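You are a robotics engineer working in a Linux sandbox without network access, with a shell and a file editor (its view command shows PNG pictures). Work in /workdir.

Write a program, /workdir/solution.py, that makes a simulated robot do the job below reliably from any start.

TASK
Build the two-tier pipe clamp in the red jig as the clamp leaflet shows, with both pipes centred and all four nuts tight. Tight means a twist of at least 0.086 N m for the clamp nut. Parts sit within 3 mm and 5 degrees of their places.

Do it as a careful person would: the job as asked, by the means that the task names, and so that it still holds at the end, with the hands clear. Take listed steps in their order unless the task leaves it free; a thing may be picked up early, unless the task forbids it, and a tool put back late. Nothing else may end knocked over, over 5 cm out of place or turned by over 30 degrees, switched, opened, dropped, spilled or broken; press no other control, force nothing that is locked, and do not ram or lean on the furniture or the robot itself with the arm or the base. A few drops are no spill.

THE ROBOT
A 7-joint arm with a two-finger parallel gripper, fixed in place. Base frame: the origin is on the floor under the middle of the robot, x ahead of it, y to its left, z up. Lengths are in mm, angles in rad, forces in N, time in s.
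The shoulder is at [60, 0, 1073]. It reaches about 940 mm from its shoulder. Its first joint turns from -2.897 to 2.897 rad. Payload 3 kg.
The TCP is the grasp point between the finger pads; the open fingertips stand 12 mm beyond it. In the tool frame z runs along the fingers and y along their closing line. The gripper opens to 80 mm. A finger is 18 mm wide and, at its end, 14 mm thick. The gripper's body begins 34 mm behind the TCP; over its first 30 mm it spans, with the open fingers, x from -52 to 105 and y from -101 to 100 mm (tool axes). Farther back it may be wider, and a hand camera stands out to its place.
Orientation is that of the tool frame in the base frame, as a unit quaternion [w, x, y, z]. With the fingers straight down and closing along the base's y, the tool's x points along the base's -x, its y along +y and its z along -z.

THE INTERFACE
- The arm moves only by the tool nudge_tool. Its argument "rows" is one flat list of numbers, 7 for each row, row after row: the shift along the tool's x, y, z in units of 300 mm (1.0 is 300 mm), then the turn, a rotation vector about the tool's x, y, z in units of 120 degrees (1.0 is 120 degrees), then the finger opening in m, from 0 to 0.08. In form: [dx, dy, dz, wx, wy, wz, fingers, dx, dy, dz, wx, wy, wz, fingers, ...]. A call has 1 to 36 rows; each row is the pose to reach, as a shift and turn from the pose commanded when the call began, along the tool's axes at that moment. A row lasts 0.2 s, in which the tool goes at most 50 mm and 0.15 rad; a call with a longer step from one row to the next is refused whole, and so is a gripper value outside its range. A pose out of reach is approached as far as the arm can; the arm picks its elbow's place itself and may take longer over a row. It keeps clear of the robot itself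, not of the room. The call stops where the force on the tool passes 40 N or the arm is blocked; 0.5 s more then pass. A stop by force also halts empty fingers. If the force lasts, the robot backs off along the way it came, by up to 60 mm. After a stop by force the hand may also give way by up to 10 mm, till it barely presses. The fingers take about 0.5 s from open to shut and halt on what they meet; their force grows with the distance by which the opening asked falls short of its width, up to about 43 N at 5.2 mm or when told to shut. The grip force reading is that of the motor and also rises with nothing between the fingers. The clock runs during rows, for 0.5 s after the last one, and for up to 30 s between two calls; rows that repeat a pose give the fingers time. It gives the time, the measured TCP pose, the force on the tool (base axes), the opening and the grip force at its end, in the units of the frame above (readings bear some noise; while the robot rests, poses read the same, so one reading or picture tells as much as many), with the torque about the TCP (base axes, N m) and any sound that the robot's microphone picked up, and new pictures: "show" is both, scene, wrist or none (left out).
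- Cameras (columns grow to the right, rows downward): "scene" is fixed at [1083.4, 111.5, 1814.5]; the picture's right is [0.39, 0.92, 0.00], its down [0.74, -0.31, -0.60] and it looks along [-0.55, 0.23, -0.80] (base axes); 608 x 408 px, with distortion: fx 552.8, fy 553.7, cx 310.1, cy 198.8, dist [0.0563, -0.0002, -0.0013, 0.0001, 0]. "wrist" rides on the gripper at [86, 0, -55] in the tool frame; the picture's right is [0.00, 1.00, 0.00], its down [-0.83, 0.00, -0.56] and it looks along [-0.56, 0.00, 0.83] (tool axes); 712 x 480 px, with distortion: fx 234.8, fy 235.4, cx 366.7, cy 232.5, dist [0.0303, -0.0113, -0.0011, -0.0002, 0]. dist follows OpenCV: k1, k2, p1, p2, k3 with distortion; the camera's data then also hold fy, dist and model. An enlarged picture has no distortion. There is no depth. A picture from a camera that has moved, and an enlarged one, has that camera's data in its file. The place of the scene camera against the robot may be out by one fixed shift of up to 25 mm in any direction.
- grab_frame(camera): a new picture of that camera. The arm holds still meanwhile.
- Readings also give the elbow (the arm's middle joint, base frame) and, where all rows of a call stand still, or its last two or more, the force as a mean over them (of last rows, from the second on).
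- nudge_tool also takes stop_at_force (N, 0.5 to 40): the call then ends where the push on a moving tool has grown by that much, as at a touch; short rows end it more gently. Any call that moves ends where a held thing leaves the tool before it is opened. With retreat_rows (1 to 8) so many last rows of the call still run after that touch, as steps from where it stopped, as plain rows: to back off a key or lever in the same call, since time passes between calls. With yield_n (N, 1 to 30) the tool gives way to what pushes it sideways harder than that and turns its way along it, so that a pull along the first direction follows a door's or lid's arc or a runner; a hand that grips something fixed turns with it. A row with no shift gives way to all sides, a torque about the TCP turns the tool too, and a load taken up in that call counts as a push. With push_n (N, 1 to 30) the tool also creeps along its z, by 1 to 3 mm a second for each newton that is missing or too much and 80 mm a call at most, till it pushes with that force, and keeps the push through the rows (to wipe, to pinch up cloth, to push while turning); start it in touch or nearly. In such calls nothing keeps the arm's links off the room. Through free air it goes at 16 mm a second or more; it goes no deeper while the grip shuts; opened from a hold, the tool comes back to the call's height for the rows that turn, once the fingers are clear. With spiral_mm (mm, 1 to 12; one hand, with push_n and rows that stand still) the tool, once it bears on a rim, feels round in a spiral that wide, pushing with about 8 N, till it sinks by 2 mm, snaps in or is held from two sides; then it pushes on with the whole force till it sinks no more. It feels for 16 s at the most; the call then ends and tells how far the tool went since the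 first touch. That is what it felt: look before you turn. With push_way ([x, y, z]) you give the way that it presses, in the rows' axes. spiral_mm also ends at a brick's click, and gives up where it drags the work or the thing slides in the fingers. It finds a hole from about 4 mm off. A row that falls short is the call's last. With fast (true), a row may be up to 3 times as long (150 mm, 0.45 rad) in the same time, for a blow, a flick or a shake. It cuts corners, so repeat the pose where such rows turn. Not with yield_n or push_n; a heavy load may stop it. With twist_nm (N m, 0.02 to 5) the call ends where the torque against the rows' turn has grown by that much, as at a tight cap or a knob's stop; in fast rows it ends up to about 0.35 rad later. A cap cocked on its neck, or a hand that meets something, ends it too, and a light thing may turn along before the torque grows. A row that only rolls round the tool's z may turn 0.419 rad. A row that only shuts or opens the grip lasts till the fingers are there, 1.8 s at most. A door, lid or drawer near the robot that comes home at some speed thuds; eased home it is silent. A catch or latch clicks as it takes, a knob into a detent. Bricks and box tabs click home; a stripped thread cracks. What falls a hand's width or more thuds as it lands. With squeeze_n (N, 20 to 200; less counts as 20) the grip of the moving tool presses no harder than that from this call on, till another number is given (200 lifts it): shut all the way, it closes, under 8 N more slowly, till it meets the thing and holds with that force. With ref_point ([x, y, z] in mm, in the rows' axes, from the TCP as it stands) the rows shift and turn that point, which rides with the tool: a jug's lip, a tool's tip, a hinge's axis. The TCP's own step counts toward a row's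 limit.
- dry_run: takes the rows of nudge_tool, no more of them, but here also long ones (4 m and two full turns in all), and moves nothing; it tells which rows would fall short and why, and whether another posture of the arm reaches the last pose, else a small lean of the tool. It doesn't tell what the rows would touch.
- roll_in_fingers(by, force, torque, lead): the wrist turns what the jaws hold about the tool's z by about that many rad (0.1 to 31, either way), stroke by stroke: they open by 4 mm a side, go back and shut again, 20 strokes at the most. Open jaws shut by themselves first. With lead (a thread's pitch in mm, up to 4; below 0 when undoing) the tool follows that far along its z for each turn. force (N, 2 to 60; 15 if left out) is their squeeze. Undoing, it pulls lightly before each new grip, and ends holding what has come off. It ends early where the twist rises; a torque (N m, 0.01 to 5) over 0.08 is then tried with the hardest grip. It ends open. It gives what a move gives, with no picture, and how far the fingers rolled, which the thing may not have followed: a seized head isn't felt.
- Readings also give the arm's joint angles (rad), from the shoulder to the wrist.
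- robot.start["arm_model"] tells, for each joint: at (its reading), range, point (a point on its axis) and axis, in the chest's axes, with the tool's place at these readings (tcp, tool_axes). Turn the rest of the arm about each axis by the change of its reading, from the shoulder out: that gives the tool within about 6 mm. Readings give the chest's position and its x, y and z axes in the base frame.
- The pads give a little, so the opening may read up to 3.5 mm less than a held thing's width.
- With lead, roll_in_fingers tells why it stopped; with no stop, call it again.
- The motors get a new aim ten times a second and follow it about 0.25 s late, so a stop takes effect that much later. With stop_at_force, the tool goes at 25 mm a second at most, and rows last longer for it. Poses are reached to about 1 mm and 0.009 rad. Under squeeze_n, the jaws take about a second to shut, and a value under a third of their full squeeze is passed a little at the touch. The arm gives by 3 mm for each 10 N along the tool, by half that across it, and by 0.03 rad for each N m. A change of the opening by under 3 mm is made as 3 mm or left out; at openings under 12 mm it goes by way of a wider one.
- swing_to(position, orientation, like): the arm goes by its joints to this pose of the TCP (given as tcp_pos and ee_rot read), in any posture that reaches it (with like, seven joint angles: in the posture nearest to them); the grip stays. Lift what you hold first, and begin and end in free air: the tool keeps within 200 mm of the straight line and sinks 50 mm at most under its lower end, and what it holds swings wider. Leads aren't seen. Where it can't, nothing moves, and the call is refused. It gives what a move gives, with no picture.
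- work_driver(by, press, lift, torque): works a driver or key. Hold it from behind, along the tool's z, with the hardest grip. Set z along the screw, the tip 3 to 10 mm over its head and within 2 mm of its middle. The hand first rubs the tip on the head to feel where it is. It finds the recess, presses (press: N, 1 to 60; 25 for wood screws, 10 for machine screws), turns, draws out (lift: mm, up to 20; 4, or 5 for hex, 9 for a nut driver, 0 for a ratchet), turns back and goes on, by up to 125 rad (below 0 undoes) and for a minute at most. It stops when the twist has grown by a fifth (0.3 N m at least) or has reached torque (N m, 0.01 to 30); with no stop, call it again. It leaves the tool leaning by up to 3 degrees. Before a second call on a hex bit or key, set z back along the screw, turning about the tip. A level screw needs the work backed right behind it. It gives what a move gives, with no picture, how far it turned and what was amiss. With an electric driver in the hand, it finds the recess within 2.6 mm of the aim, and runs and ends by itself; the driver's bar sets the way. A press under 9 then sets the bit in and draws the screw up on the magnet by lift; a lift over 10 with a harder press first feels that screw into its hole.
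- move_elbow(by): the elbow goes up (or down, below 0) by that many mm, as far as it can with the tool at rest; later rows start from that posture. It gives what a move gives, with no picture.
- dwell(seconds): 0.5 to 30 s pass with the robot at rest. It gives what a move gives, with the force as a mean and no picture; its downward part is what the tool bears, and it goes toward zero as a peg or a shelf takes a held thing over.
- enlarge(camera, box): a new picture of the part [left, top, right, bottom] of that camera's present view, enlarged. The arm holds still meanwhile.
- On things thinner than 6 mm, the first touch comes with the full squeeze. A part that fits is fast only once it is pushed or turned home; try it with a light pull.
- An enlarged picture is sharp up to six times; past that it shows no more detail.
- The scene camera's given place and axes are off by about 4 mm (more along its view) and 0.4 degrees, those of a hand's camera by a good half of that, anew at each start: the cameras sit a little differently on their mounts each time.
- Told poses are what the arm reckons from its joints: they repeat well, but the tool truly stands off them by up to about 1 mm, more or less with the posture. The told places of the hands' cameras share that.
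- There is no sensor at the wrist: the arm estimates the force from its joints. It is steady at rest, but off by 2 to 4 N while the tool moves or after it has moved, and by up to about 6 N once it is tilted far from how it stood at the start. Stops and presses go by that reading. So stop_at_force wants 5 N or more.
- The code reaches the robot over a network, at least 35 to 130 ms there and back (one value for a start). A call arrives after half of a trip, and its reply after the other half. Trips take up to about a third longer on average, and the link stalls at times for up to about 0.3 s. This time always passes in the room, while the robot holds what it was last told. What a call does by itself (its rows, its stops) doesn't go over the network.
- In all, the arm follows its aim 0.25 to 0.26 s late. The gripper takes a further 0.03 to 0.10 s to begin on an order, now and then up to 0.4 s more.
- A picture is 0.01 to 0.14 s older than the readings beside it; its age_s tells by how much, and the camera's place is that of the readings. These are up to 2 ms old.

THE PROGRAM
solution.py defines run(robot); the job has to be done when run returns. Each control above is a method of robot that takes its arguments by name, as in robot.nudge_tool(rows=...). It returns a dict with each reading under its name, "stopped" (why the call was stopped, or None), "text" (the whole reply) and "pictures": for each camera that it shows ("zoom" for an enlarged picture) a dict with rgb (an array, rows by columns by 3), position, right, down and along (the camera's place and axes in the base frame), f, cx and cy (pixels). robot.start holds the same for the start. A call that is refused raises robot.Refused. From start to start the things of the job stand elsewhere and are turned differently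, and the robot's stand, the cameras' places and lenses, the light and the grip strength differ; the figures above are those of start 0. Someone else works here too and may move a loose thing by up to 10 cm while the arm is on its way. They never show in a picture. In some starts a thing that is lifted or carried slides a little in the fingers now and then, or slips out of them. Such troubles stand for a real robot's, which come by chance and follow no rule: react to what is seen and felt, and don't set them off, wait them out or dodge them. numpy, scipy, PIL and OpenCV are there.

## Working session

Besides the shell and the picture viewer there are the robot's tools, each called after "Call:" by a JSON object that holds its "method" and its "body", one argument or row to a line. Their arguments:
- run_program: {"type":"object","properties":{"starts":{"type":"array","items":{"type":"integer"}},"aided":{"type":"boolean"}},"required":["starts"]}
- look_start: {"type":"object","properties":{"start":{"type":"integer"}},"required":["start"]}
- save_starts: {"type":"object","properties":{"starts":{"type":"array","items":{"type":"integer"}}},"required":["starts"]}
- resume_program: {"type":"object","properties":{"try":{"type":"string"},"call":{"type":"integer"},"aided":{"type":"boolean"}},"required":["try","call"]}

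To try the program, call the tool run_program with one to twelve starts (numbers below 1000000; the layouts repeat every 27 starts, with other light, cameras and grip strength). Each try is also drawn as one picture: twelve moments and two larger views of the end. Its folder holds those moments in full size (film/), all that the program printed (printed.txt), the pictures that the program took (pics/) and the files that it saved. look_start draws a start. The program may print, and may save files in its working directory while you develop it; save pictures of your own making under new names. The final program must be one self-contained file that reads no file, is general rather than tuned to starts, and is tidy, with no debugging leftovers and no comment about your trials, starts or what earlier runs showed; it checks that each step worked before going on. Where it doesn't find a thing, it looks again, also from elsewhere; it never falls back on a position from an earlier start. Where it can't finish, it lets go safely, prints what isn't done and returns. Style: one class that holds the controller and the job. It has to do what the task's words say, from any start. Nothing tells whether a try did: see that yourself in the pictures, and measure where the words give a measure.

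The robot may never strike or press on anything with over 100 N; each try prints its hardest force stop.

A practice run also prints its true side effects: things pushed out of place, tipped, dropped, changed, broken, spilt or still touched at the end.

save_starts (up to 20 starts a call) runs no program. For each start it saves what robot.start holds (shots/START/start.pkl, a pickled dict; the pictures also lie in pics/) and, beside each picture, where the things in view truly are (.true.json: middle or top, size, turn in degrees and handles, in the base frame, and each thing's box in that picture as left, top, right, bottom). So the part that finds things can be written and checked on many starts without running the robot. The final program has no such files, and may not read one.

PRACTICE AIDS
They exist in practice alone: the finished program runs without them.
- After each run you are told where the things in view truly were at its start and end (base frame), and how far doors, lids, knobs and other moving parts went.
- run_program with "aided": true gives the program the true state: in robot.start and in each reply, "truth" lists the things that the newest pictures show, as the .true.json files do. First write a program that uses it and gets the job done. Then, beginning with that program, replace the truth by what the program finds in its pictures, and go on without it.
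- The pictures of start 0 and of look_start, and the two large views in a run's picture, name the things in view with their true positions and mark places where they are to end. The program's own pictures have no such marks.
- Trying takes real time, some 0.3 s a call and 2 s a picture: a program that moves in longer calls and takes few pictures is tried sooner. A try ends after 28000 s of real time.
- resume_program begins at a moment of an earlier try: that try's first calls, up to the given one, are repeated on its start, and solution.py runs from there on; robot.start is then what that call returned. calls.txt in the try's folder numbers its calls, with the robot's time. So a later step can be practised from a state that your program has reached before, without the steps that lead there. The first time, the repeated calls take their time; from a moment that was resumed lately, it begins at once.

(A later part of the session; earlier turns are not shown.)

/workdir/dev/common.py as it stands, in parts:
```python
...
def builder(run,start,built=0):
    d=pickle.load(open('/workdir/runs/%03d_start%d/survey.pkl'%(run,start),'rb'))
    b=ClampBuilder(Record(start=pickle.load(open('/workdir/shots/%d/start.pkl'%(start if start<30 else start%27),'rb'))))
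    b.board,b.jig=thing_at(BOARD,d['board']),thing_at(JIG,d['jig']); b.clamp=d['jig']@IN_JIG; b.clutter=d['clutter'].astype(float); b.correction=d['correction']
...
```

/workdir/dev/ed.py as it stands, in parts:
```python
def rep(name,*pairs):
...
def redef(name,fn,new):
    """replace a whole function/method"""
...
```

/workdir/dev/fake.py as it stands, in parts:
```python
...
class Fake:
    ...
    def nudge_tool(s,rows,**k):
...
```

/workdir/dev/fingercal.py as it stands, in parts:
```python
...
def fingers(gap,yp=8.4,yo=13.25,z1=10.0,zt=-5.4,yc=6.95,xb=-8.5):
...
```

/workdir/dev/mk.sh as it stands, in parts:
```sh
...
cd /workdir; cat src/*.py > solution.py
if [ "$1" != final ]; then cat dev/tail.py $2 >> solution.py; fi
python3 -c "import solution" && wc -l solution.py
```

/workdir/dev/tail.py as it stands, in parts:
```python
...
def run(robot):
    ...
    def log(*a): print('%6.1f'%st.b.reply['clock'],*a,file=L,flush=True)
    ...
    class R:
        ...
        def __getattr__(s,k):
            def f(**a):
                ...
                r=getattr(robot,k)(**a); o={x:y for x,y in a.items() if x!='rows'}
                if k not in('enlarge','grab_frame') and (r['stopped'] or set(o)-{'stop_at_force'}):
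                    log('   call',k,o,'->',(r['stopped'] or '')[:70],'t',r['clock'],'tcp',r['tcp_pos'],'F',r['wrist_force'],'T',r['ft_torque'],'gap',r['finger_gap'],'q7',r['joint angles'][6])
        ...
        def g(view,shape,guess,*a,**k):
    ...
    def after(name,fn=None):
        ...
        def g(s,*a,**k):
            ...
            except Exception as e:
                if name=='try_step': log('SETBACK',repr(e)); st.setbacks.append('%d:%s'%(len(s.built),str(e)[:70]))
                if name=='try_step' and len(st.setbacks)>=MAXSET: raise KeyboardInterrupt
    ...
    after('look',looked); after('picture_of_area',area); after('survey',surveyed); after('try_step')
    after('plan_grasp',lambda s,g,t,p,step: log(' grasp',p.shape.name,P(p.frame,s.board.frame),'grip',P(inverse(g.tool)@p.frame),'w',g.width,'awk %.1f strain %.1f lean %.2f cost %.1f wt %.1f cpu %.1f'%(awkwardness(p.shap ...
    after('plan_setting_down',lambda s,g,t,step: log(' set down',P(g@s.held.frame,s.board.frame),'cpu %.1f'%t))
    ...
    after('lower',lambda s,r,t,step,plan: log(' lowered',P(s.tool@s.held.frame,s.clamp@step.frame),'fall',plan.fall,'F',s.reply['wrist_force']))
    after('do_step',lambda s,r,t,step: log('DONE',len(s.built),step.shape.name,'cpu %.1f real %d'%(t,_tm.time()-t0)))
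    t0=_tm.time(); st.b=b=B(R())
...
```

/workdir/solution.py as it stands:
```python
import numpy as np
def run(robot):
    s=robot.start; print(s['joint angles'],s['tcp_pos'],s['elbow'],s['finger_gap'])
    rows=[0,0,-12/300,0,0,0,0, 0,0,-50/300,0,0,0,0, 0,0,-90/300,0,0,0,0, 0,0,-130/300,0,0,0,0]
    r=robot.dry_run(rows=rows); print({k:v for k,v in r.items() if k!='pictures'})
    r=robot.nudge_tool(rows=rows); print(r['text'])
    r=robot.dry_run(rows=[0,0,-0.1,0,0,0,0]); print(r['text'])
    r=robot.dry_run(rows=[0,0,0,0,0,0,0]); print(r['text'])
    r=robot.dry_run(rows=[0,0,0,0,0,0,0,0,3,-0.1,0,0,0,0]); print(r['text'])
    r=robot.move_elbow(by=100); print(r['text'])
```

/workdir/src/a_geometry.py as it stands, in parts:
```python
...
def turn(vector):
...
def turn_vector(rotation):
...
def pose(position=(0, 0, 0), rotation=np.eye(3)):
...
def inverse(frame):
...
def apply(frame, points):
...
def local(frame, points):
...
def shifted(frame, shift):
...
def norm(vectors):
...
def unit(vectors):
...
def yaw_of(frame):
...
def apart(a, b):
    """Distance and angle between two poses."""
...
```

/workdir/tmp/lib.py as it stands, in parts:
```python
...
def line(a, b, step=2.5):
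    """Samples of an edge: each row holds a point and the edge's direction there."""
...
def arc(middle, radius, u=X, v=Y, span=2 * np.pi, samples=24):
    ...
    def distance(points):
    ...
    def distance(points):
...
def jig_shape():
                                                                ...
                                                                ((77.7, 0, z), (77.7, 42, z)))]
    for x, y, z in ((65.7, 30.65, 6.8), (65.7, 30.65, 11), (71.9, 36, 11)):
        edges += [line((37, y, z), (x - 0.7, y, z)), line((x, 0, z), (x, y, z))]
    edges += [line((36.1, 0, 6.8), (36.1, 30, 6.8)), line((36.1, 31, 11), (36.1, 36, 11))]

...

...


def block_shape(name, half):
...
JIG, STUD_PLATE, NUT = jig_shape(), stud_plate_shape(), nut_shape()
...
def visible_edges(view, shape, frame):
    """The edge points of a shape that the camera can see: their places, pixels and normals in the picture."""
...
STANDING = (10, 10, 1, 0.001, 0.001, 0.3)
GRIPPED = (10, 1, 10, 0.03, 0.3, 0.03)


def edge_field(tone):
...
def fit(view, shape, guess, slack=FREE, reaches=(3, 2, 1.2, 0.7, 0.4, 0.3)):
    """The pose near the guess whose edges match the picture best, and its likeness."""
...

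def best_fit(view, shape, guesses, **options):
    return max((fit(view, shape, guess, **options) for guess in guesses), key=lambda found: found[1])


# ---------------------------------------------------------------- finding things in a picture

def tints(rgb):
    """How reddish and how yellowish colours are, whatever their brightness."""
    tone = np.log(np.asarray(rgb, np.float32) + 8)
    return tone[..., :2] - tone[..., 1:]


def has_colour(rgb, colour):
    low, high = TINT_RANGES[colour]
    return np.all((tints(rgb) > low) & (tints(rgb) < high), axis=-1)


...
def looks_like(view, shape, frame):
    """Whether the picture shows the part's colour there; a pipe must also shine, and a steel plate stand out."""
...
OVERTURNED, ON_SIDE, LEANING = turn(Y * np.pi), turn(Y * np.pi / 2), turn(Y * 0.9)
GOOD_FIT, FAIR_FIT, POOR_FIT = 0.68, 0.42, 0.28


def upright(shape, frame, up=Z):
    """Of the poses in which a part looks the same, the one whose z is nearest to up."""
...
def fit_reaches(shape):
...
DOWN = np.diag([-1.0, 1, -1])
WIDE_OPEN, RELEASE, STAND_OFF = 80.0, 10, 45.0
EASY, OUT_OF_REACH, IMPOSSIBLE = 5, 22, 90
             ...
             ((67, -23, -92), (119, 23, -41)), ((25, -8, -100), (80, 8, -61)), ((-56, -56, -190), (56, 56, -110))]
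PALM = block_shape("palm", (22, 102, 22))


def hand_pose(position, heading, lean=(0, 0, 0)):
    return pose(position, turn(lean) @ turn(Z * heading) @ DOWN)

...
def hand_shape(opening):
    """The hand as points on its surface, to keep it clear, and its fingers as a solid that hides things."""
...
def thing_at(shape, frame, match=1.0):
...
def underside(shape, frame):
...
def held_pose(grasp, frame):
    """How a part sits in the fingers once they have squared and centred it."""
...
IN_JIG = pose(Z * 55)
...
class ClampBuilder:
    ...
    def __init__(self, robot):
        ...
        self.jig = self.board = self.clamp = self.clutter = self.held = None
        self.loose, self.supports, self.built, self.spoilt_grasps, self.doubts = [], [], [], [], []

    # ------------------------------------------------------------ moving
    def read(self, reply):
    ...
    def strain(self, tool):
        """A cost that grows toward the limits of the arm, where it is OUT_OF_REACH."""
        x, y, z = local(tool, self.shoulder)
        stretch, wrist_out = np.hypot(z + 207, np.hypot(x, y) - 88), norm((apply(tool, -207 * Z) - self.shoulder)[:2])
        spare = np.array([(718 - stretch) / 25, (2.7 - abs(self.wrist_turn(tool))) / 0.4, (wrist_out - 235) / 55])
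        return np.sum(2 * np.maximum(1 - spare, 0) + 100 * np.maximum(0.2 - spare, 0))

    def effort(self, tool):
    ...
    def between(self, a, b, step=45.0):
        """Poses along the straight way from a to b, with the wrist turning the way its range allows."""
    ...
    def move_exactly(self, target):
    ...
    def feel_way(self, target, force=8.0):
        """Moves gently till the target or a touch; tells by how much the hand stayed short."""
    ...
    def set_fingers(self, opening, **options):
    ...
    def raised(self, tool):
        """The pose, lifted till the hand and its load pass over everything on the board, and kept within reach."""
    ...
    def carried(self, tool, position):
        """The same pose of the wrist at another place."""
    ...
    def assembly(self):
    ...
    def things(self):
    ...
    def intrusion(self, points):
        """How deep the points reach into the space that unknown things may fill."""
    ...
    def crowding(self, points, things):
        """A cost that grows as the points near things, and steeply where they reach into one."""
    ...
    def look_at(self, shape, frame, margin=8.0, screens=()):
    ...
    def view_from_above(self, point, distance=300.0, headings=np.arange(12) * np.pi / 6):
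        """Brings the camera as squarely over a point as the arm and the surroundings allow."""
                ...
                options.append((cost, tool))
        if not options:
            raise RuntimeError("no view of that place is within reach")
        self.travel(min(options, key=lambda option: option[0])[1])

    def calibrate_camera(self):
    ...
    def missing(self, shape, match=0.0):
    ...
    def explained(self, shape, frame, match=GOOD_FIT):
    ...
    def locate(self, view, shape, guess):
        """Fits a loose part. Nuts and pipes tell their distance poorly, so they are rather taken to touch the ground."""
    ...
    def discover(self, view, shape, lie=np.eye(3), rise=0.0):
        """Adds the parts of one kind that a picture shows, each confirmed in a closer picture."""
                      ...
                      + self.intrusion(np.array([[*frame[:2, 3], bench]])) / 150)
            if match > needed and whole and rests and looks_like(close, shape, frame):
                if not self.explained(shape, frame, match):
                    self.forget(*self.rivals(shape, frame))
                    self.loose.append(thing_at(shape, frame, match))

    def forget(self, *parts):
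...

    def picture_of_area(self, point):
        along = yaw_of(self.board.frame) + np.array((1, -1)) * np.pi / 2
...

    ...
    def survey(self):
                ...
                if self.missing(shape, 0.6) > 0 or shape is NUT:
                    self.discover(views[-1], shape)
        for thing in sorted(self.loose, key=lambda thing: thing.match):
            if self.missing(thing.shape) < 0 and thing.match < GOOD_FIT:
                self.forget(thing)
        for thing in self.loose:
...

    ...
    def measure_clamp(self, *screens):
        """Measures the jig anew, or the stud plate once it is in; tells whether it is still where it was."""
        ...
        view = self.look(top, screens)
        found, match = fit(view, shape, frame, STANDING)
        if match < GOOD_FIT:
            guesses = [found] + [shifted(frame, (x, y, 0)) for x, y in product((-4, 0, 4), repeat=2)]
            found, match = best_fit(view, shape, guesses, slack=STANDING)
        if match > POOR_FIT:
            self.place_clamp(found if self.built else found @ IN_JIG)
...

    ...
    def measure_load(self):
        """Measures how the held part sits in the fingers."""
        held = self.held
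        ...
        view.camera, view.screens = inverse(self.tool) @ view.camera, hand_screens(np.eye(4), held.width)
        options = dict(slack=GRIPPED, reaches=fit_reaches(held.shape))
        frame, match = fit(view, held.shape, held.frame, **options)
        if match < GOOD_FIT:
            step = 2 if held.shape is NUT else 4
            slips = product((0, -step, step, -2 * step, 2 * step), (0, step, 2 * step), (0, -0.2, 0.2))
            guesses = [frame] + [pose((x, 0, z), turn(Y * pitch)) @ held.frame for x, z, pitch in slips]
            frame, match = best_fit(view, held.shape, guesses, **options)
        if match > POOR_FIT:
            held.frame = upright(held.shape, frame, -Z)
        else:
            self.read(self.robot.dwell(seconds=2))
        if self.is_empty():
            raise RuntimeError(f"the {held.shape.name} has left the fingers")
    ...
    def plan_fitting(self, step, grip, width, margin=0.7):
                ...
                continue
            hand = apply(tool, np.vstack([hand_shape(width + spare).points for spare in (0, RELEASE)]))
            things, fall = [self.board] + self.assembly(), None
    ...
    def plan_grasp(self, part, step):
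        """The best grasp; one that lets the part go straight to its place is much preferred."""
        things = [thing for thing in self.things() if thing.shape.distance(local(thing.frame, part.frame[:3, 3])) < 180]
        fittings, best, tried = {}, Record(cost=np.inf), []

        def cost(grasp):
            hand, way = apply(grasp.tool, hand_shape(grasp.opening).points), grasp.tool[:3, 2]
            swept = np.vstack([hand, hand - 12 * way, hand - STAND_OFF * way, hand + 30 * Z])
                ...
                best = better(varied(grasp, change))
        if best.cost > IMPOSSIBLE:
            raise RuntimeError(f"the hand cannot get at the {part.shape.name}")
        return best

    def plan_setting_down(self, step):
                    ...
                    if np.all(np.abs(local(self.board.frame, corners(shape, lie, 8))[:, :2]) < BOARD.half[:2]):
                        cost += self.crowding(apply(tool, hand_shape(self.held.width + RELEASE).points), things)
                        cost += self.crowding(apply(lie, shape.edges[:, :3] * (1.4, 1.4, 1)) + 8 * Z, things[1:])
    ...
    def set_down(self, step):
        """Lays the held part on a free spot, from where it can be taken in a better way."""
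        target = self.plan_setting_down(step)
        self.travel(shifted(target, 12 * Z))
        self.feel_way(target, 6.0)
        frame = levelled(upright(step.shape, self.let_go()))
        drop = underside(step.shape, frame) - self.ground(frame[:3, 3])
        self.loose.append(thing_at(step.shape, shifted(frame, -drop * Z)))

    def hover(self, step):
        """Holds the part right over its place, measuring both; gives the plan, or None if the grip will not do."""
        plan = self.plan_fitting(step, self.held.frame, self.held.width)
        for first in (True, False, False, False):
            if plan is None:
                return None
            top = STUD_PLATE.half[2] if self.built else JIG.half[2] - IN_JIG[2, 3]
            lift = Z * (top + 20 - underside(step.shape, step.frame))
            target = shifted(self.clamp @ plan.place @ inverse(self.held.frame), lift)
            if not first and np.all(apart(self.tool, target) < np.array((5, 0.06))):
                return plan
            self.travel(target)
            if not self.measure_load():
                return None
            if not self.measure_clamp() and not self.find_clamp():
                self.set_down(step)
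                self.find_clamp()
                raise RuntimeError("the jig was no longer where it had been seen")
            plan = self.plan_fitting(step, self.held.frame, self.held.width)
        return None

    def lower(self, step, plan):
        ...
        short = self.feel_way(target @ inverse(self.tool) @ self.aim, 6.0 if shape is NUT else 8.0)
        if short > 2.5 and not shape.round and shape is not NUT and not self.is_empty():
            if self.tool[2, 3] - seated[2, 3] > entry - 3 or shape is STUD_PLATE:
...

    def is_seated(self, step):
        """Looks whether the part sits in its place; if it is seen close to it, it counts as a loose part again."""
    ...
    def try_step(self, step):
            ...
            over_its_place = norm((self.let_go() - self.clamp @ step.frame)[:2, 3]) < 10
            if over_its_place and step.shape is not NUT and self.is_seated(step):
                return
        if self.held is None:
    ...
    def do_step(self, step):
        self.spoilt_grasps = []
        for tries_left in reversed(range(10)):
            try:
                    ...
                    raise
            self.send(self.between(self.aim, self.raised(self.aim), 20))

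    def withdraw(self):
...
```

View /workdir/tmp/a.png

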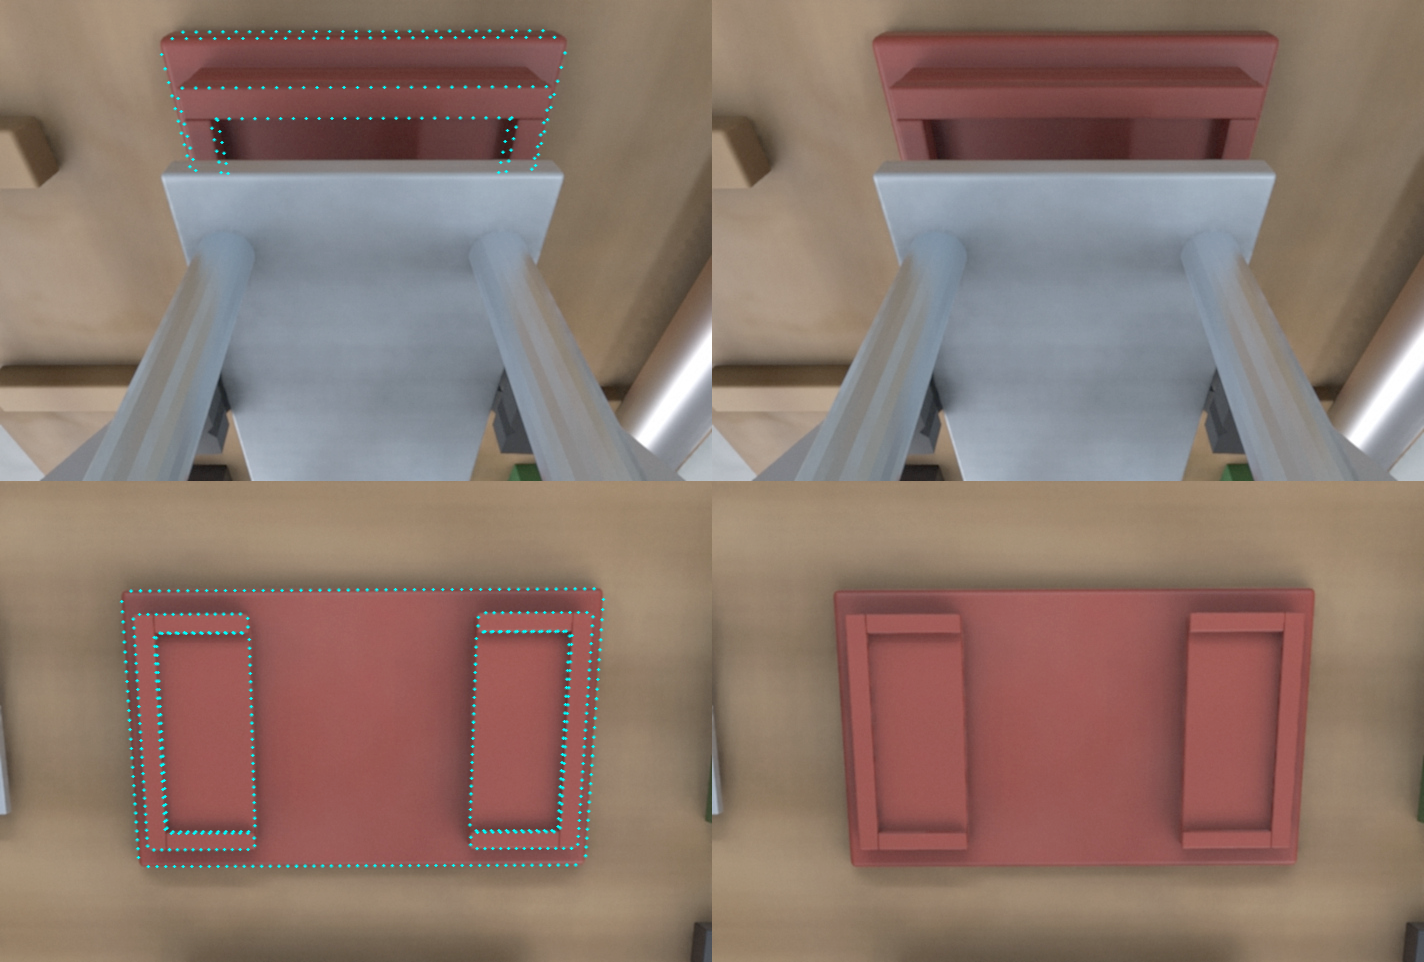

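```bash
cd /workdir/dev && python3 - <<'E'
from ed import *
rep('b','(65.7, 30.65, 11), (71.9, 36, 11)):','(65.7, 30.65, 11), (71.9, 36, 11), (71.9, 36, -3.8)):',
'line((36.1, 31, 11), (36.1, 36, 11))]','line((36.1, 31, 11), (36.1, 36, 11)),\n              line((71.9, 36, -3.8), (71.9, 36, 11))]')
rep('c','''def best_fit(view, shape, guesses, **options):
    return max((fit(view, shape, guess, **options) for guess in guesses), key=lambda found: found[1])
''','''def best_fit(view, shape, guesses, **options):
    return max((fit(view, shape, guess, **options) for guess in guesses), key=itemgetter(1))


def refit(view, shape, expected, guesses, **options):
    """The fit from the expected pose, unless the one from another guess is clearly better."""
    found = fit(view, shape, expected, **options)
    other = found if found[1] > GOOD_FIT else best_fit(view, shape, [found[0], *guesses], **options)
    return other if other[1] > 1.35 * found[1] else found


def exposure(view, shape, frame):
    """The share of a shape's edges that no other thing hides."""
    clear = Record(**{**vars(view), "screens": []})
    return len(visible_edges(view, shape, frame)[0]) / max(len(visible_edges(clear, shape, frame)[0]), 1)
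''','''GRIPPED = (10, 1, 10, 0.03, 0.3, 0.03)
''','''GRIPPED = (10, 1, 10, 0.03, 0.3, 0.03)
GOOD_FIT, FAIR_FIT, POOR_FIT = 0.68, 0.42, 0.28
''')
rep('d','GOOD_FIT, FAIR_FIT, POOR_FIT = 0.68, 0.42, 0.28\n','')
rep('e','''PALM = block_shape("palm", (22, 102, 22))
''','''PALM = block_shape("palm", (22, 102, 22))
WRIST_BACK, WRIST_SIDE = 207, 88
WRIST_UNDERSIDE = np.vstack([arc(Z * -64 * np.cos(angle), 64 * np.sin(angle), samples=int(32 * np.sin(angle)) + 1)
                             for angle in np.linspace(0, np.pi / 2, 9)])[:, :3]
''')
rep('f','''        stretch, wrist_out = np.hypot(z + 207, np.hypot(x, y) - 88), norm((apply(tool, -207 * Z) - self.shoulder)[:2])
''','''        stretch = np.hypot(z + WRIST_BACK, np.hypot(x, y) - WRIST_SIDE)
        wrist_out = norm((apply(tool, -WRIST_BACK * Z) - self.shoulder)[:2])
''','''        return np.sum(2 * np.maximum(1 - spare, 0) + 100 * np.maximum(0.2 - spare, 0))
''','''        refusals = sum(np.exp(-norm(np.divide(apart(tool, other), (20, 0.12))) ** 2) for other in self.unreachable)
        return np.sum(2 * np.maximum(1 - spare, 0) + 100 * np.maximum(0.2 - spare, 0)) + OUT_OF_REACH * refusals
''',
'''        self.loose, self.supports, self.built, self.spoilt_grasps, self.doubts = [], [], [], [], []
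''','''        self.loose, self.supports, self.built = [], [], []
        self.spoilt_grasps, self.unreachable, self.doubts = [], [], []
''')
redef('f','send','''
    def path_through(self, stops, step=45.0):
        legs = [(a, b) for a, b in zip((self.aim, *stops), stops) if not np.allclose(a, b)]
        return [tool for leg in legs for tool in self.between(*leg, step)] or [self.aim]

    def rows(self, path):
        steps = [inverse(self.aim) @ tool for tool in path]
        return np.ravel([np.r_[step[:3, 3] / 300, turn_vector(step[:3, :3]) / np.radians(120), self.opening / 1000]
                         for step in steps]).tolist()

    def can_follow(self, *stops):
        path = self.path_through(stops)
        return "fall short" not in self.robot.dry_run(rows=self.rows(path[::-1 - len(path) // 36][::-1]))["text"]

    def send(self, path, **options):
        """Runs along the poses; tells why it stopped early, if it did."""
        for first in range(0, len(path), 20):
            stretch = path[first:first + 20]
            stopped = self.read(self.robot.nudge_tool(rows=self.rows(stretch), **options))
            if stopped or "push_n" in options or np.any(apart(self.tool, stretch[-1]) > np.array((5, 0.05))):
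                self.aim = self.tool
                return stopped or "the arm fell short"
            self.aim = stretch[-1]
        return None
''')
redef('f','move','''
    def move(self, *stops):
        stopped = self.send(self.path_through(stops))
        if stopped:
            raise RuntimeError(stopped)
''')
redef('f','outline','''
    def arm_points(self, tool, *openings):
        """Points on the hand, with the fingers at these openings, and under the end of the forearm."""
        back = apply(tool, -WRIST_BACK * Z)
        axis = unit(np.cross(tool[:3, 2], self.shoulder - back))
        wrist = back + WRIST_SIDE * np.cross(axis, tool[:3, 2])
        bulges = [0, 70 * axis, -70 * axis, 70 * unit(self.shoulder - wrist)]
        return np.vstack([apply(tool, hand_shape(round(opening)).points) for opening in openings]
                         + [wrist + bulge + WRIST_UNDERSIDE for bulge in bulges])

    def outline(self, tool):
        """Points on the arm and on what it holds."""
        if self.held is None:
            return self.arm_points(tool, self.opening)
        load = apply(tool @ self.held.frame, self.held.shape.edges[:, :3])
        return np.vstack([self.arm_points(tool, self.held.width), load])
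''')
redef('f','travel','''
    def routes(self, target):
        """Ways up and across to above the target; those on which the hand turns with the most room come first."""
        if self.board is None:
            return [[]]
        up, over = self.raised(self.aim), self.raised(target)
        middle = np.r_[self.board.frame[:2, 3], max(up[2, 3], over[2, 3])]
        routes = [[up, over]] + [[up, *(self.raised(self.carried(end, place)) for end in (up, over)), over]
                                 for place in (up[:3, 3], over[:3, 3], middle)]

        def risk(route):
            path = [tool for leg in zip(route, route[1:]) for tool in self.between(*leg)[::2]]
            return max(self.intrusion(self.outline(tool)) + self.strain(tool) for tool in path) // 5

        return sorted(routes, key=risk)

    def travel(self, target, *onward):
        """Goes to the target if the arm can get there, and from there to the onward poses; tells whether it did."""
        route = next((route for route in self.routes(target) if self.can_follow(*route, target, *onward)), None)
        if route is None:
            self.unreachable.append(onward[0] if onward else target)
        elif self.intrusion(self.outline(target)) == 0:
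            self.move(*route, target)
        else:
            self.move(*route)
            if self.feel_way(target, 10.0) > 4:
                raise RuntimeError("the hand met something beside the board")
        return route is not None

    def retreat(self):
        """Lifts the hand, toward one side if the arm cannot go straight up."""
        ways = [self.raised(shifted(self.aim, (x, y, 0))) for x, y in product((0, 50, -50), repeat=2)]
        self.send(self.path_through([next(filter(self.can_follow, ways), ways[0])], 20))
''')
rep('f','''        if not options:
            raise RuntimeError("no view of that place is within reach")
        self.travel(min(options, key=lambda option: option[0])[1])
''','''        if not any(self.travel(tool) for _, tool in sorted(options, key=itemgetter(0))[:12]):
            raise RuntimeError("no view of that place is within reach")
''',
'''            if match > needed and whole and rests and looks_like(close, shape, frame):
                if not self.explained(shape, frame, match):
''','''            if match > needed and whole and rests and looks_like(close, shape, frame):
                if exposure(close, shape, frame) > 0.55 and not self.explained(shape, frame, match):
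''',
'''                    self.discover(views[-1], shape)
''','''                    self.discover(views[-1], shape)
            for lie in (LEANING, ON_SIDE) * (self.missing(NUT, 0.5) > 0):
                self.discover(views[-1], NUT, lie)
''',
'''        found, match = fit(view, shape, frame, STANDING)
        if match < GOOD_FIT:
            guesses = [found] + [shifted(frame, (x, y, 0)) for x, y in product((-4, 0, 4), repeat=2)]
            found, match = best_fit(view, shape, guesses, slack=STANDING)
''','''        guesses = [shifted(frame, (x, y, 0)) for x, y in product((-4, 0, 4), repeat=2)]
        found, match = refit(view, shape, frame, guesses, slack=STANDING)
''',
'''        options = dict(slack=GRIPPED, reaches=fit_reaches(held.shape))
        frame, match = fit(view, held.shape, held.frame, **options)
        if match < GOOD_FIT:
            step = 2 if held.shape is NUT else 4
            slips = product((0, -step, step, -2 * step, 2 * step), (0, step, 2 * step), (0, -0.2, 0.2))
            guesses = [frame] + [pose((x, 0, z), turn(Y * pitch)) @ held.frame for x, z, pitch in slips]
            frame, match = best_fit(view, held.shape, guesses, **options)
        if match > POOR_FIT:
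''','''        step = 2 if held.shape is NUT else 4
        slips = product((0, -step, step, -2 * step, 2 * step), (0, step, 2 * step), (0, -0.2, 0.2))
        guesses = [pose((x, 0, z), turn(Y * pitch)) @ held.frame for x, z, pitch in slips]
        frame, match = refit(view, held.shape, held.frame, guesses, slack=GRIPPED, reaches=fit_reaches(held.shape))
        lengthwise = local(frame, held.frame[:3, 3])[0]
        if held.shape.round and abs(lengthwise) < 5:
            frame = frame @ pose(X * lengthwise)
        if match > POOR_FIT:
''',
'''"""Measures how the held part sits in the fingers."""''','''"""Measures how the held part sits in the fingers. A pipe is seen too much from its end to tell a short slide."""''',
'hand = apply(tool, np.vstack([hand_shape(width + spare).points for spare in (0, RELEASE)]))','hand = self.arm_points(tool, width, width + RELEASE)',
'''        things = [thing for thing in self.things() if thing.shape.distance(local(thing.frame, part.frame[:3, 3])) < 180]
''','''        things = [thing for thing in self.things()
                  if thing.shape.long or apart(thing.frame, part.frame)[0] < 200]
''',
'hand, way = apply(grasp.tool, hand_shape(grasp.opening).points), grasp.tool[:3, 2]','hand, way = self.arm_points(grasp.tool, grasp.opening), grasp.tool[:3, 2]',
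'''        if best.cost > IMPOSSIBLE:
            raise''','''        if best.cost > IMPOSSIBLE:
            self.doubt(part)
            raise''',
'self.crowding(apply(tool, hand_shape(self.held.width + RELEASE).points), things)','self.crowding(self.arm_points(tool, self.held.width + RELEASE), things)',
'''    def picture_of_area(''','''    def doubt(self, part):
        """Forgets a part, and asks for better evidence before believing in one there again."""
        self.forget(part)
        self.doubts.append(part.frame[:3, 3])

    def picture_of_area(''',
'''        target = self.plan_setting_down(step)
        self.travel(shifted(target, 12 * Z))
''','''        for _ in range(10):
            target = self.plan_setting_down(step)
            if self.travel(shifted(target, 12 * Z), target, self.raised(target)):
                break
        else:
            raise RuntimeError(f"the arm reaches no place to lay the {step.shape.name} down")
''',
'            self.send(self.between(self.aim, self.raised(self.aim), 20))\n','            self.retreat()\n',
'if short > 2.5 and not shape.round','if short > (1.5 if shape is STUD_PLATE else 2.5) and not shape.round',
'reversed(range(10))','reversed(range(12))',
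'key=lambda found: found[1])','key=itemgetter(1))')
redef('f','take','''
    def check_place(self, part):
        self.forget(part)
        view = self.look_at(part.shape, part.frame, 16, self.assembly() + self.loose)
        frame, match = self.locate(view, part.shape, part.frame)
        if match < (POOR_FIT if part.shape.long and apart(frame, part.frame)[0] < 4 else FAIR_FIT):
            self.doubt(part)
            raise RuntimeError(f"the {part.shape.name} was no longer where it had been seen")
        part.frame, part.match = frame, match
        self.loose.append(part)

    def approach(self, part, step):
        """Looks at a part from close by till the hand is ready over it; gives the grasp."""
        looks = 0
        for _ in range(12):
            grasp = self.plan_grasp(part, step)
            ready, onward = grasp.tool @ pose(Z * -STAND_OFF), (grasp.tool, self.raised(grasp.tool))
            if looks and np.all(apart(self.aim, ready) < np.array((16, 0.25))) and self.can_follow(*onward):
                return grasp
            self.move(self.raised(self.aim))
            self.opening = grasp.opening
            self.spoilt_grasps.append(grasp.tool)
            if self.travel(ready, *onward):
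                looks += 1
                if looks > 3:
                    return grasp
                self.check_place(part)
            self.spoilt_grasps.pop()
        raise RuntimeError(f"the arm cannot reach the {part.shape.name}")

    def take(self, part, step):
        grasp = self.approach(part, step)
        self.opening = grasp.opening
        self.spoilt_grasps.append(grasp.tool)
        self.move_exactly(grasp.tool @ pose(Z * -min(part.shape.half[2] + 10, 22)))
        if self.feel_way(grasp.tool @ inverse(self.tool) @ self.aim) > 2.5:
            self.move(grasp.tool @ pose(Z * -STAND_OFF))
            raise RuntimeError(f"the hand met something on its way to the {part.shape.name}")
        self.set_fingers(0.0)
        if abs(self.reply["finger_gap"] - grasp.width + 1) > 3:
            self.set_fingers(grasp.opening)
            raise RuntimeError(f"the fingers missed the {part.shape.name}")
        self.spoilt_grasps.pop()
        self.forget(part)
        grasp.tool = self.tool
        self.held = Record(shape=part.shape, frame=held_pose(grasp, part.frame), width=grasp.width)
        self.move(shifted(self.aim, 12 * Z), self.raised(shifted(self.aim, 12 * Z)))
''')
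redef('f','hover','''
    def hover(self, step):
        """Holds the part right over its place, measuring both; gives the plan, or None if the grip will not do."""
        top, measured = STUD_PLATE.half[2] if self.built else JIG.half[2] - IN_JIG[2, 3], False
        for _ in range(6):
            plan = self.plan_fitting(step, self.held.frame, self.held.width)
            if plan is None:
                return None
            seated = self.clamp @ plan.place @ inverse(self.held.frame)
            target = shifted(seated, Z * (top + 20 - underside(step.shape, step.frame)))
            if measured and np.all(apart(self.tool, target) < np.array((5, 0.06))):
                return plan
            measured = self.travel(target, seated, target)
            if measured and not self.measure_load():
                return None
            if measured and not self.measure_clamp() and not self.find_clamp():
                self.set_down(step)
                self.find_clamp()
                raise RuntimeError("the jig was no longer where it had been seen")
        return None
''')
redef('f','is_seated','''
    def seating(self, step):
        """Looks how a part sits: its offset along the clamp, or None if it is not in its place.
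        If it is seen close to its place, it then counts as a loose part again."""
        shape = step.shape
        self.move(self.raised(shifted(self.aim, 30 * Z)))
        for again in (False, True):
            if shape.round:
                across = yaw_of(self.clamp) + np.array((1, -1)) * np.pi / 2
                self.view_from_above(apply(self.clamp, step.frame[:3, 3]), 220 if again else 180, across + 0.4 * again)
            elif again:
                self.view_from_above(self.clamp[:3, 3], 200, yaw_of(self.aim[:3, :3] @ DOWN) + np.arange(1.5, 5, 0.5))
            if not self.measure_clamp(thing_at(shape, self.clamp @ step.frame)):
                continue
            seat = self.clamp @ step.frame
            view = self.look_at(shape, seat, 12, self.assembly())
            guesses = [shifted(seat, Z * rise) for rise in range(5, 30, 5)]
            slides = [seat @ pose(X * x) for x in range(-12, 13, 3)]
            frame, match = best_fit(view, shape, slides, slack=STANDING) if shape.round else fit(view, shape, seat)
            if match < FAIR_FIT:
                frame, match = refit(view, shape, frame, guesses + slides)
            frame = upright(shape, frame)
            offset, slack = local(seat, frame[:3, 3]), (14 if shape.round else 2, 2, 2)
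            if match > POOR_FIT and np.all(np.abs(offset) < slack) and apart(frame, seat)[1] < 0.05:
                return offset[0]
            if again and match > FAIR_FIT and not self.explained(shape, frame):
                self.loose.append(thing_at(shape, frame))
        return None

    def release(self, step):
        """Lets the part go and tells whether it sits in its place; a pipe is slid along its grooves till centred."""
        hold = self.tool
        self.let_go()
        opening = self.opening
        for tolerance in (0.8, 1.0, 1.5, 2.0):
            offset = self.seating(step)
            if offset is None or not step.shape.round or abs(offset) < tolerance:
                return offset is not None
            if not self.travel(shifted(hold, 25 * Z), hold) or self.feel_way(hold) > 2.5:
                break
            self.set_fingers(0.0)
            self.move_exactly(shifted(self.tool, -offset * self.clamp[:3, 0]))
            self.set_fingers(opening)
        return False
''')
rep('f','and self.is_seated(step):\n                return','and self.seating(step) is not None:\n                return',
'if over_its_place and step.shape is not NUT and','if over_its_place and not step.shape.round and step.shape is not NUT and',
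'''        self.let_go()
        if not self.is_seated(step):
''','''        if not self.release(step):
''')
rep('dev/tail.py',"np.arccos(-g.tool[2,2])","np.arccos(min(1,-g.tool[2,2]))",
"if k not in('enlarge','grab_frame') and","if k=='dry_run' and 'short' in r['text']: log('   DRY',r['text'][:200])\n                if k not in('enlarge','grab_frame','dry_run') and",
"    after('do_step'","    after('seating',lambda s,r,t,step: log(' seating',r))\n    after('do_step'",
"st.setbacks.append('%d:%s'%(len(s.built),str(e)[:70]))","st.setbacks.append('%d:%s'%(len(s.built),'staged' if 'as it was held' in str(e) else 'slip' if 'left the tool' in str(e) else 'gone' if 'no longer' in str(e) and 'jig' not in str(e) else str(e)[:60]))")
rep('dev/common.py',"start if start<30 else start%27","start%27")
E
python3 -c "import common"; (python3 plans.py 19 54 56 57 72  > ../tmp/o1 2>&1 &  python3 plans.py 19 79 67 64 60 > ../tmp/o2 2>&1; wait); cat ../tmp/o1 ../tmp/o2
```

```text
54 9s thin @[191 109] c9(awk1 str0 sk0.00) ask0.0 lean0.0 w18 g[12.  6.]; n stage(t0 drop1.0); FAIL no nut is to be found
56 5s n stage(t0 drop1.0); nut@[330 111] c18(awk5 str3 sk0.00) ask0.7 lean0.7 w17 g[-5. 11.] stage(t0 drop1.0)
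57 9s thin @[188 111] c32(awk10 str2 sk0.19) ask0.4 lean0.4 w18 g[-27.  20.] stage(t0 drop1.0); n stage(t0 drop1.0); n stage(t0 drop1.0); FAIL no nut is to be found
72 7s thin @[189 109] c46(awk20 str2 sk0.24) ask0.3 lean0.4 w18 g[-27.  21.] stage(t0 drop1.0); n stage(t0 drop1.0)
79 16s thin @[189 110] c12(awk9 str1 sk0.20) ask0.4 lean0.3 w18 g[-5. 11.]; n stage(t0 drop1.0); nut@[364 -14] c18(awk4 str2 sk0.00) ask0.5 lean0.5 w17 g[-6. 11.] stage(t0 drop1.0)
67 9s stud @[  0 108] c9(awk1 str0 sk0.00) ask0.0 lean0.0 w60 g[-10. -35.]; black@[-258  131] c10(awk6 str1 sk0.00) ask0.4 lean0.4 w30 g[-18.  19.]; thin @[190 106] c9(awk3 str0 sk0.06) ask0.1 lean0.1 w18 g[12.  8.]
64 3s FAIL no nut is to be found
60 3s n stage(t0 drop1.0)
```

```bash
cd /workdir && ls . dev src && wc -l src/* && cat dev/mk.sh dev/tail.py
```

```text
.:
data
dev
pics
runs
shots
solution.py
src
start0
tmp

dev:
base.py
collect.py
common.py
det1.py
det2.py
det3.py
draw.py
ed.py
evs.py
exp.py
exp1.py
exp2.py
exp2h.py
exp3.py
fake.py
fingercal.py
fitgeo.py
geo.py
lg.sh
m_first.py
m_survey.py
mk.sh
mont.py
nuts.py
plans.py
refit.py
show.py
showv.py
t1.py
t2.py
t3.py
t4.py
t5.py
t6.py
t7.py
tail.py
tmp6.py
truthrel.py
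vs.py
why.py

src:
a_geometry.py
b_shapes.py
c_vision.py
d_search.py
e_hand.py
f_job.py
   83 src/a_geometry.py
  137 src/b_shapes.py
  199 src/c_vision.py
  208 src/d_search.py
  155 src/e_hand.py
  781 src/f_job.py
 1563 total
#!/bin/bash
# mk.sh final | dev [modefile]
cd /workdir; cat src/*.py > solution.py
if [ "$1" != final ]; then cat dev/tail.py $2 >> solution.py; fi
python3 -c "import solution" && wc -l solution.py


# ---- development wrapper (never part of the final program)
import pickle as _pk, time as _tm, traceback as _tb
def _overlay(view,items):
    im=np.ascontiguousarray(np.clip(255*(view.rgb/255.)**0.7,0,255).astype(np.uint8))
    for shape,frame in items:
        for p in visible_edges(view,shape,frame)[1]: cv2.circle(im,(int(p[0]*16),int(p[1]*16)),18,(0,255,255),-1,cv2.LINE_AA,4)
    return im
def run(robot):
    np.set_printoptions(precision=1,suppress=True,linewidth=200)
    L=open('log.txt','w'); B=ClampBuilder; G=globals(); st=Record(n=0,depth=0,b=None,setbacks=[])
    def log(*a): print('%6.1f'%st.b.reply['clock'],*a,file=L,flush=True)
    def P(f,ref=None):
        f=f if ref is None else inverse(ref)@f
        return '%s y%.1f t%.1f'%(f[:3,3],np.degrees(np.arctan2(f[1,0],f[0,0])),np.degrees(tilt_of(f)))
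    class R:
        start=robot.start; Refused=robot.Refused
        def __getattr__(s,k):
            def f(**a):
                if _tm.time()-t0>MAXREAL: raise KeyboardInterrupt
                r=getattr(robot,k)(**a); o={x:y for x,y in a.items() if x!='rows'}
                if k=='dry_run' and 'short' in r['text']: log('   DRY',r['text'][:200])
                if k not in('enlarge','grab_frame','dry_run') and (r['stopped'] or set(o)-{'stop_at_force'}):
                    log('   call',k,o,'->',(r['stopped'] or '')[:70],'t',r['clock'],'tcp',r['tcp_pos'],'F',r['wrist_force'],'T',r['ft_torque'],'gap',r['finger_gap'],'q7',r['joint angles'][6])
                if k=='roll_in_fingers': log('   TEXT',[l for l in r['text'].split('\n') if 'roll' in l])
                if 'sound' in r.get('text','') or 'heard' in r.get('text',''): log('   SOUND',[l for l in r['text'].split('\n') if 'sound' in l or 'heard' in l])
                return r
            return f
    def wrapfit(name):
        f=G[name]
        def g(view,shape,guess,*a,**k):
            if name=='best_fit': guess=list(guess)
            st.depth+=1
            try: r=f(view,shape,guess,*a,**k)
            finally: st.depth-=1
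            if not st.depth and hasattr(view,'n') and not getattr(view,'area',0):
                g0=guess[0] if name=='best_fit' else guess; nm=getattr(shape,'name','fingers')
                log('  v%d'%view.n,name,nm,'m%.2f'%r[1],'d',r[0][:3,3]-g0[:3,3],'a%.1f'%np.degrees(apart(r[0],g0)[1]),'at',P(r[0]))
                cv2.imwrite('v%03d.jpg'%view.n,_overlay(view,[(shape,r[0])])[:,:,::-1],[1,80])
                _pk.dump(dict(png=cv2.imencode('.jpg',view.rgb,[1,97,cv2.IMWRITE_JPEG_SAMPLING_FACTOR,cv2.IMWRITE_JPEG_SAMPLING_FACTOR_444])[1],camera=view.camera,focal=view.focal,centre=view.centre,shape=nm,guess=g0,result=r,
                    screens=[(getattr(t.shape,'name',None) or (t.shape.half[1]-29)*2,t.frame) for t in view.screens]),open('v%03d.pkl'%view.n,'wb'))
            return r
        G[name]=g
    for n in('fit','best_fit','settle'): wrapfit(n)
    def after(name,fn=None):
        f=getattr(B,name)
        def g(s,*a,**k):
            t=_tm.process_time()
            try: r=f(s,*a,**k)
            except Exception as e:
                if name=='try_step': log('SETBACK',repr(e)); st.setbacks.append('%d:%s'%(len(s.built),'staged' if 'as it was held' in str(e) else 'slip' if 'left the tool' in str(e) else 'gone' if 'no longer' in str(e) and 'jig' not in str(e) else str(e)[:60]))
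                if name=='try_step' and len(st.setbacks)>=MAXSET: raise KeyboardInterrupt
                raise
            if fn: fn(s,r,_tm.process_time()-t,*a)
            return r
        setattr(B,name,g)
    def looked(s,v,t,*a): st.n+=1; v.n=st.n
    def area(s,v,t,p): v.area=1; log(' area v%d'%v.n,local(s.board.frame,p)); cv2.imwrite('v%03d.jpg'%v.n,v.rgb[:,:,::-1])
    def surveyed(s,r,t):
        log('SURVEY cpu %.1f'%t,{k.name:s.missing(k) for k in KINDS if s.missing(k)},'jig',P(s.jig.frame),'board',P(s.board.frame))
        for x in s.loose: log('   ',x.shape.name,P(x.frame,s.board.frame),'m%.2f'%x.match)
        _pk.dump(dict(loose=[(x.shape.name,x.frame,x.match) for x in s.loose],jig=s.jig.frame,board=s.board.frame,clutter=s.clutter.astype(np.float16),correction=s.correction),open('survey.pkl','wb'))
    after('look',looked); after('picture_of_area',area); after('survey',surveyed); after('try_step')
    after('plan_grasp',lambda s,g,t,p,step: log(' grasp',p.shape.name,P(p.frame,s.board.frame),'grip',P(inverse(g.tool)@p.frame),'w',g.width,'awk %.1f strain %.1f lean %.2f cost %.1f wt %.1f cpu %.1f'%(awkwardness(p.shape,g),s.strain(g.tool),np.arccos(min(1,-g.tool[2,2])),g.cost,s.wrist_turn(g.tool),t)))
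    after('plan_setting_down',lambda s,g,t,step: log(' set down',P(g@s.held.frame,s.board.frame),'cpu %.1f'%t))
    after('take',lambda s,r,t,*a: log(' taken gap',s.reply['finger_gap'],'q',np.array(s.reply['joint angles'])))
    after('feel_way',lambda s,r,t,*a: log('  felt short %.1f'%r,'F',s.reply['wrist_force']))
    after('lower',lambda s,r,t,step,plan: log(' lowered',P(s.tool@s.held.frame,s.clamp@step.frame),'fall',plan.fall,'F',s.reply['wrist_force']))
    after('seating',lambda s,r,t,step: log(' seating',r))
    after('do_step',lambda s,r,t,step: log('DONE',len(s.built),step.shape.name,'cpu %.1f real %d'%(t,_tm.time()-t0)))
    t0=_tm.time(); st.b=b=B(R())
    try: MODE(b,log)
    except KeyboardInterrupt: log('ABORTED'); print('aborted')
    except Exception: log(_tb.format_exc()); print(_tb.format_exc()[-600:])
    print('built',len(b.built),'real',int(_tm.time()-t0),st.setbacks)
MAXSET,MAXREAL=9,9000
def MODE(b,log): b.build()
```

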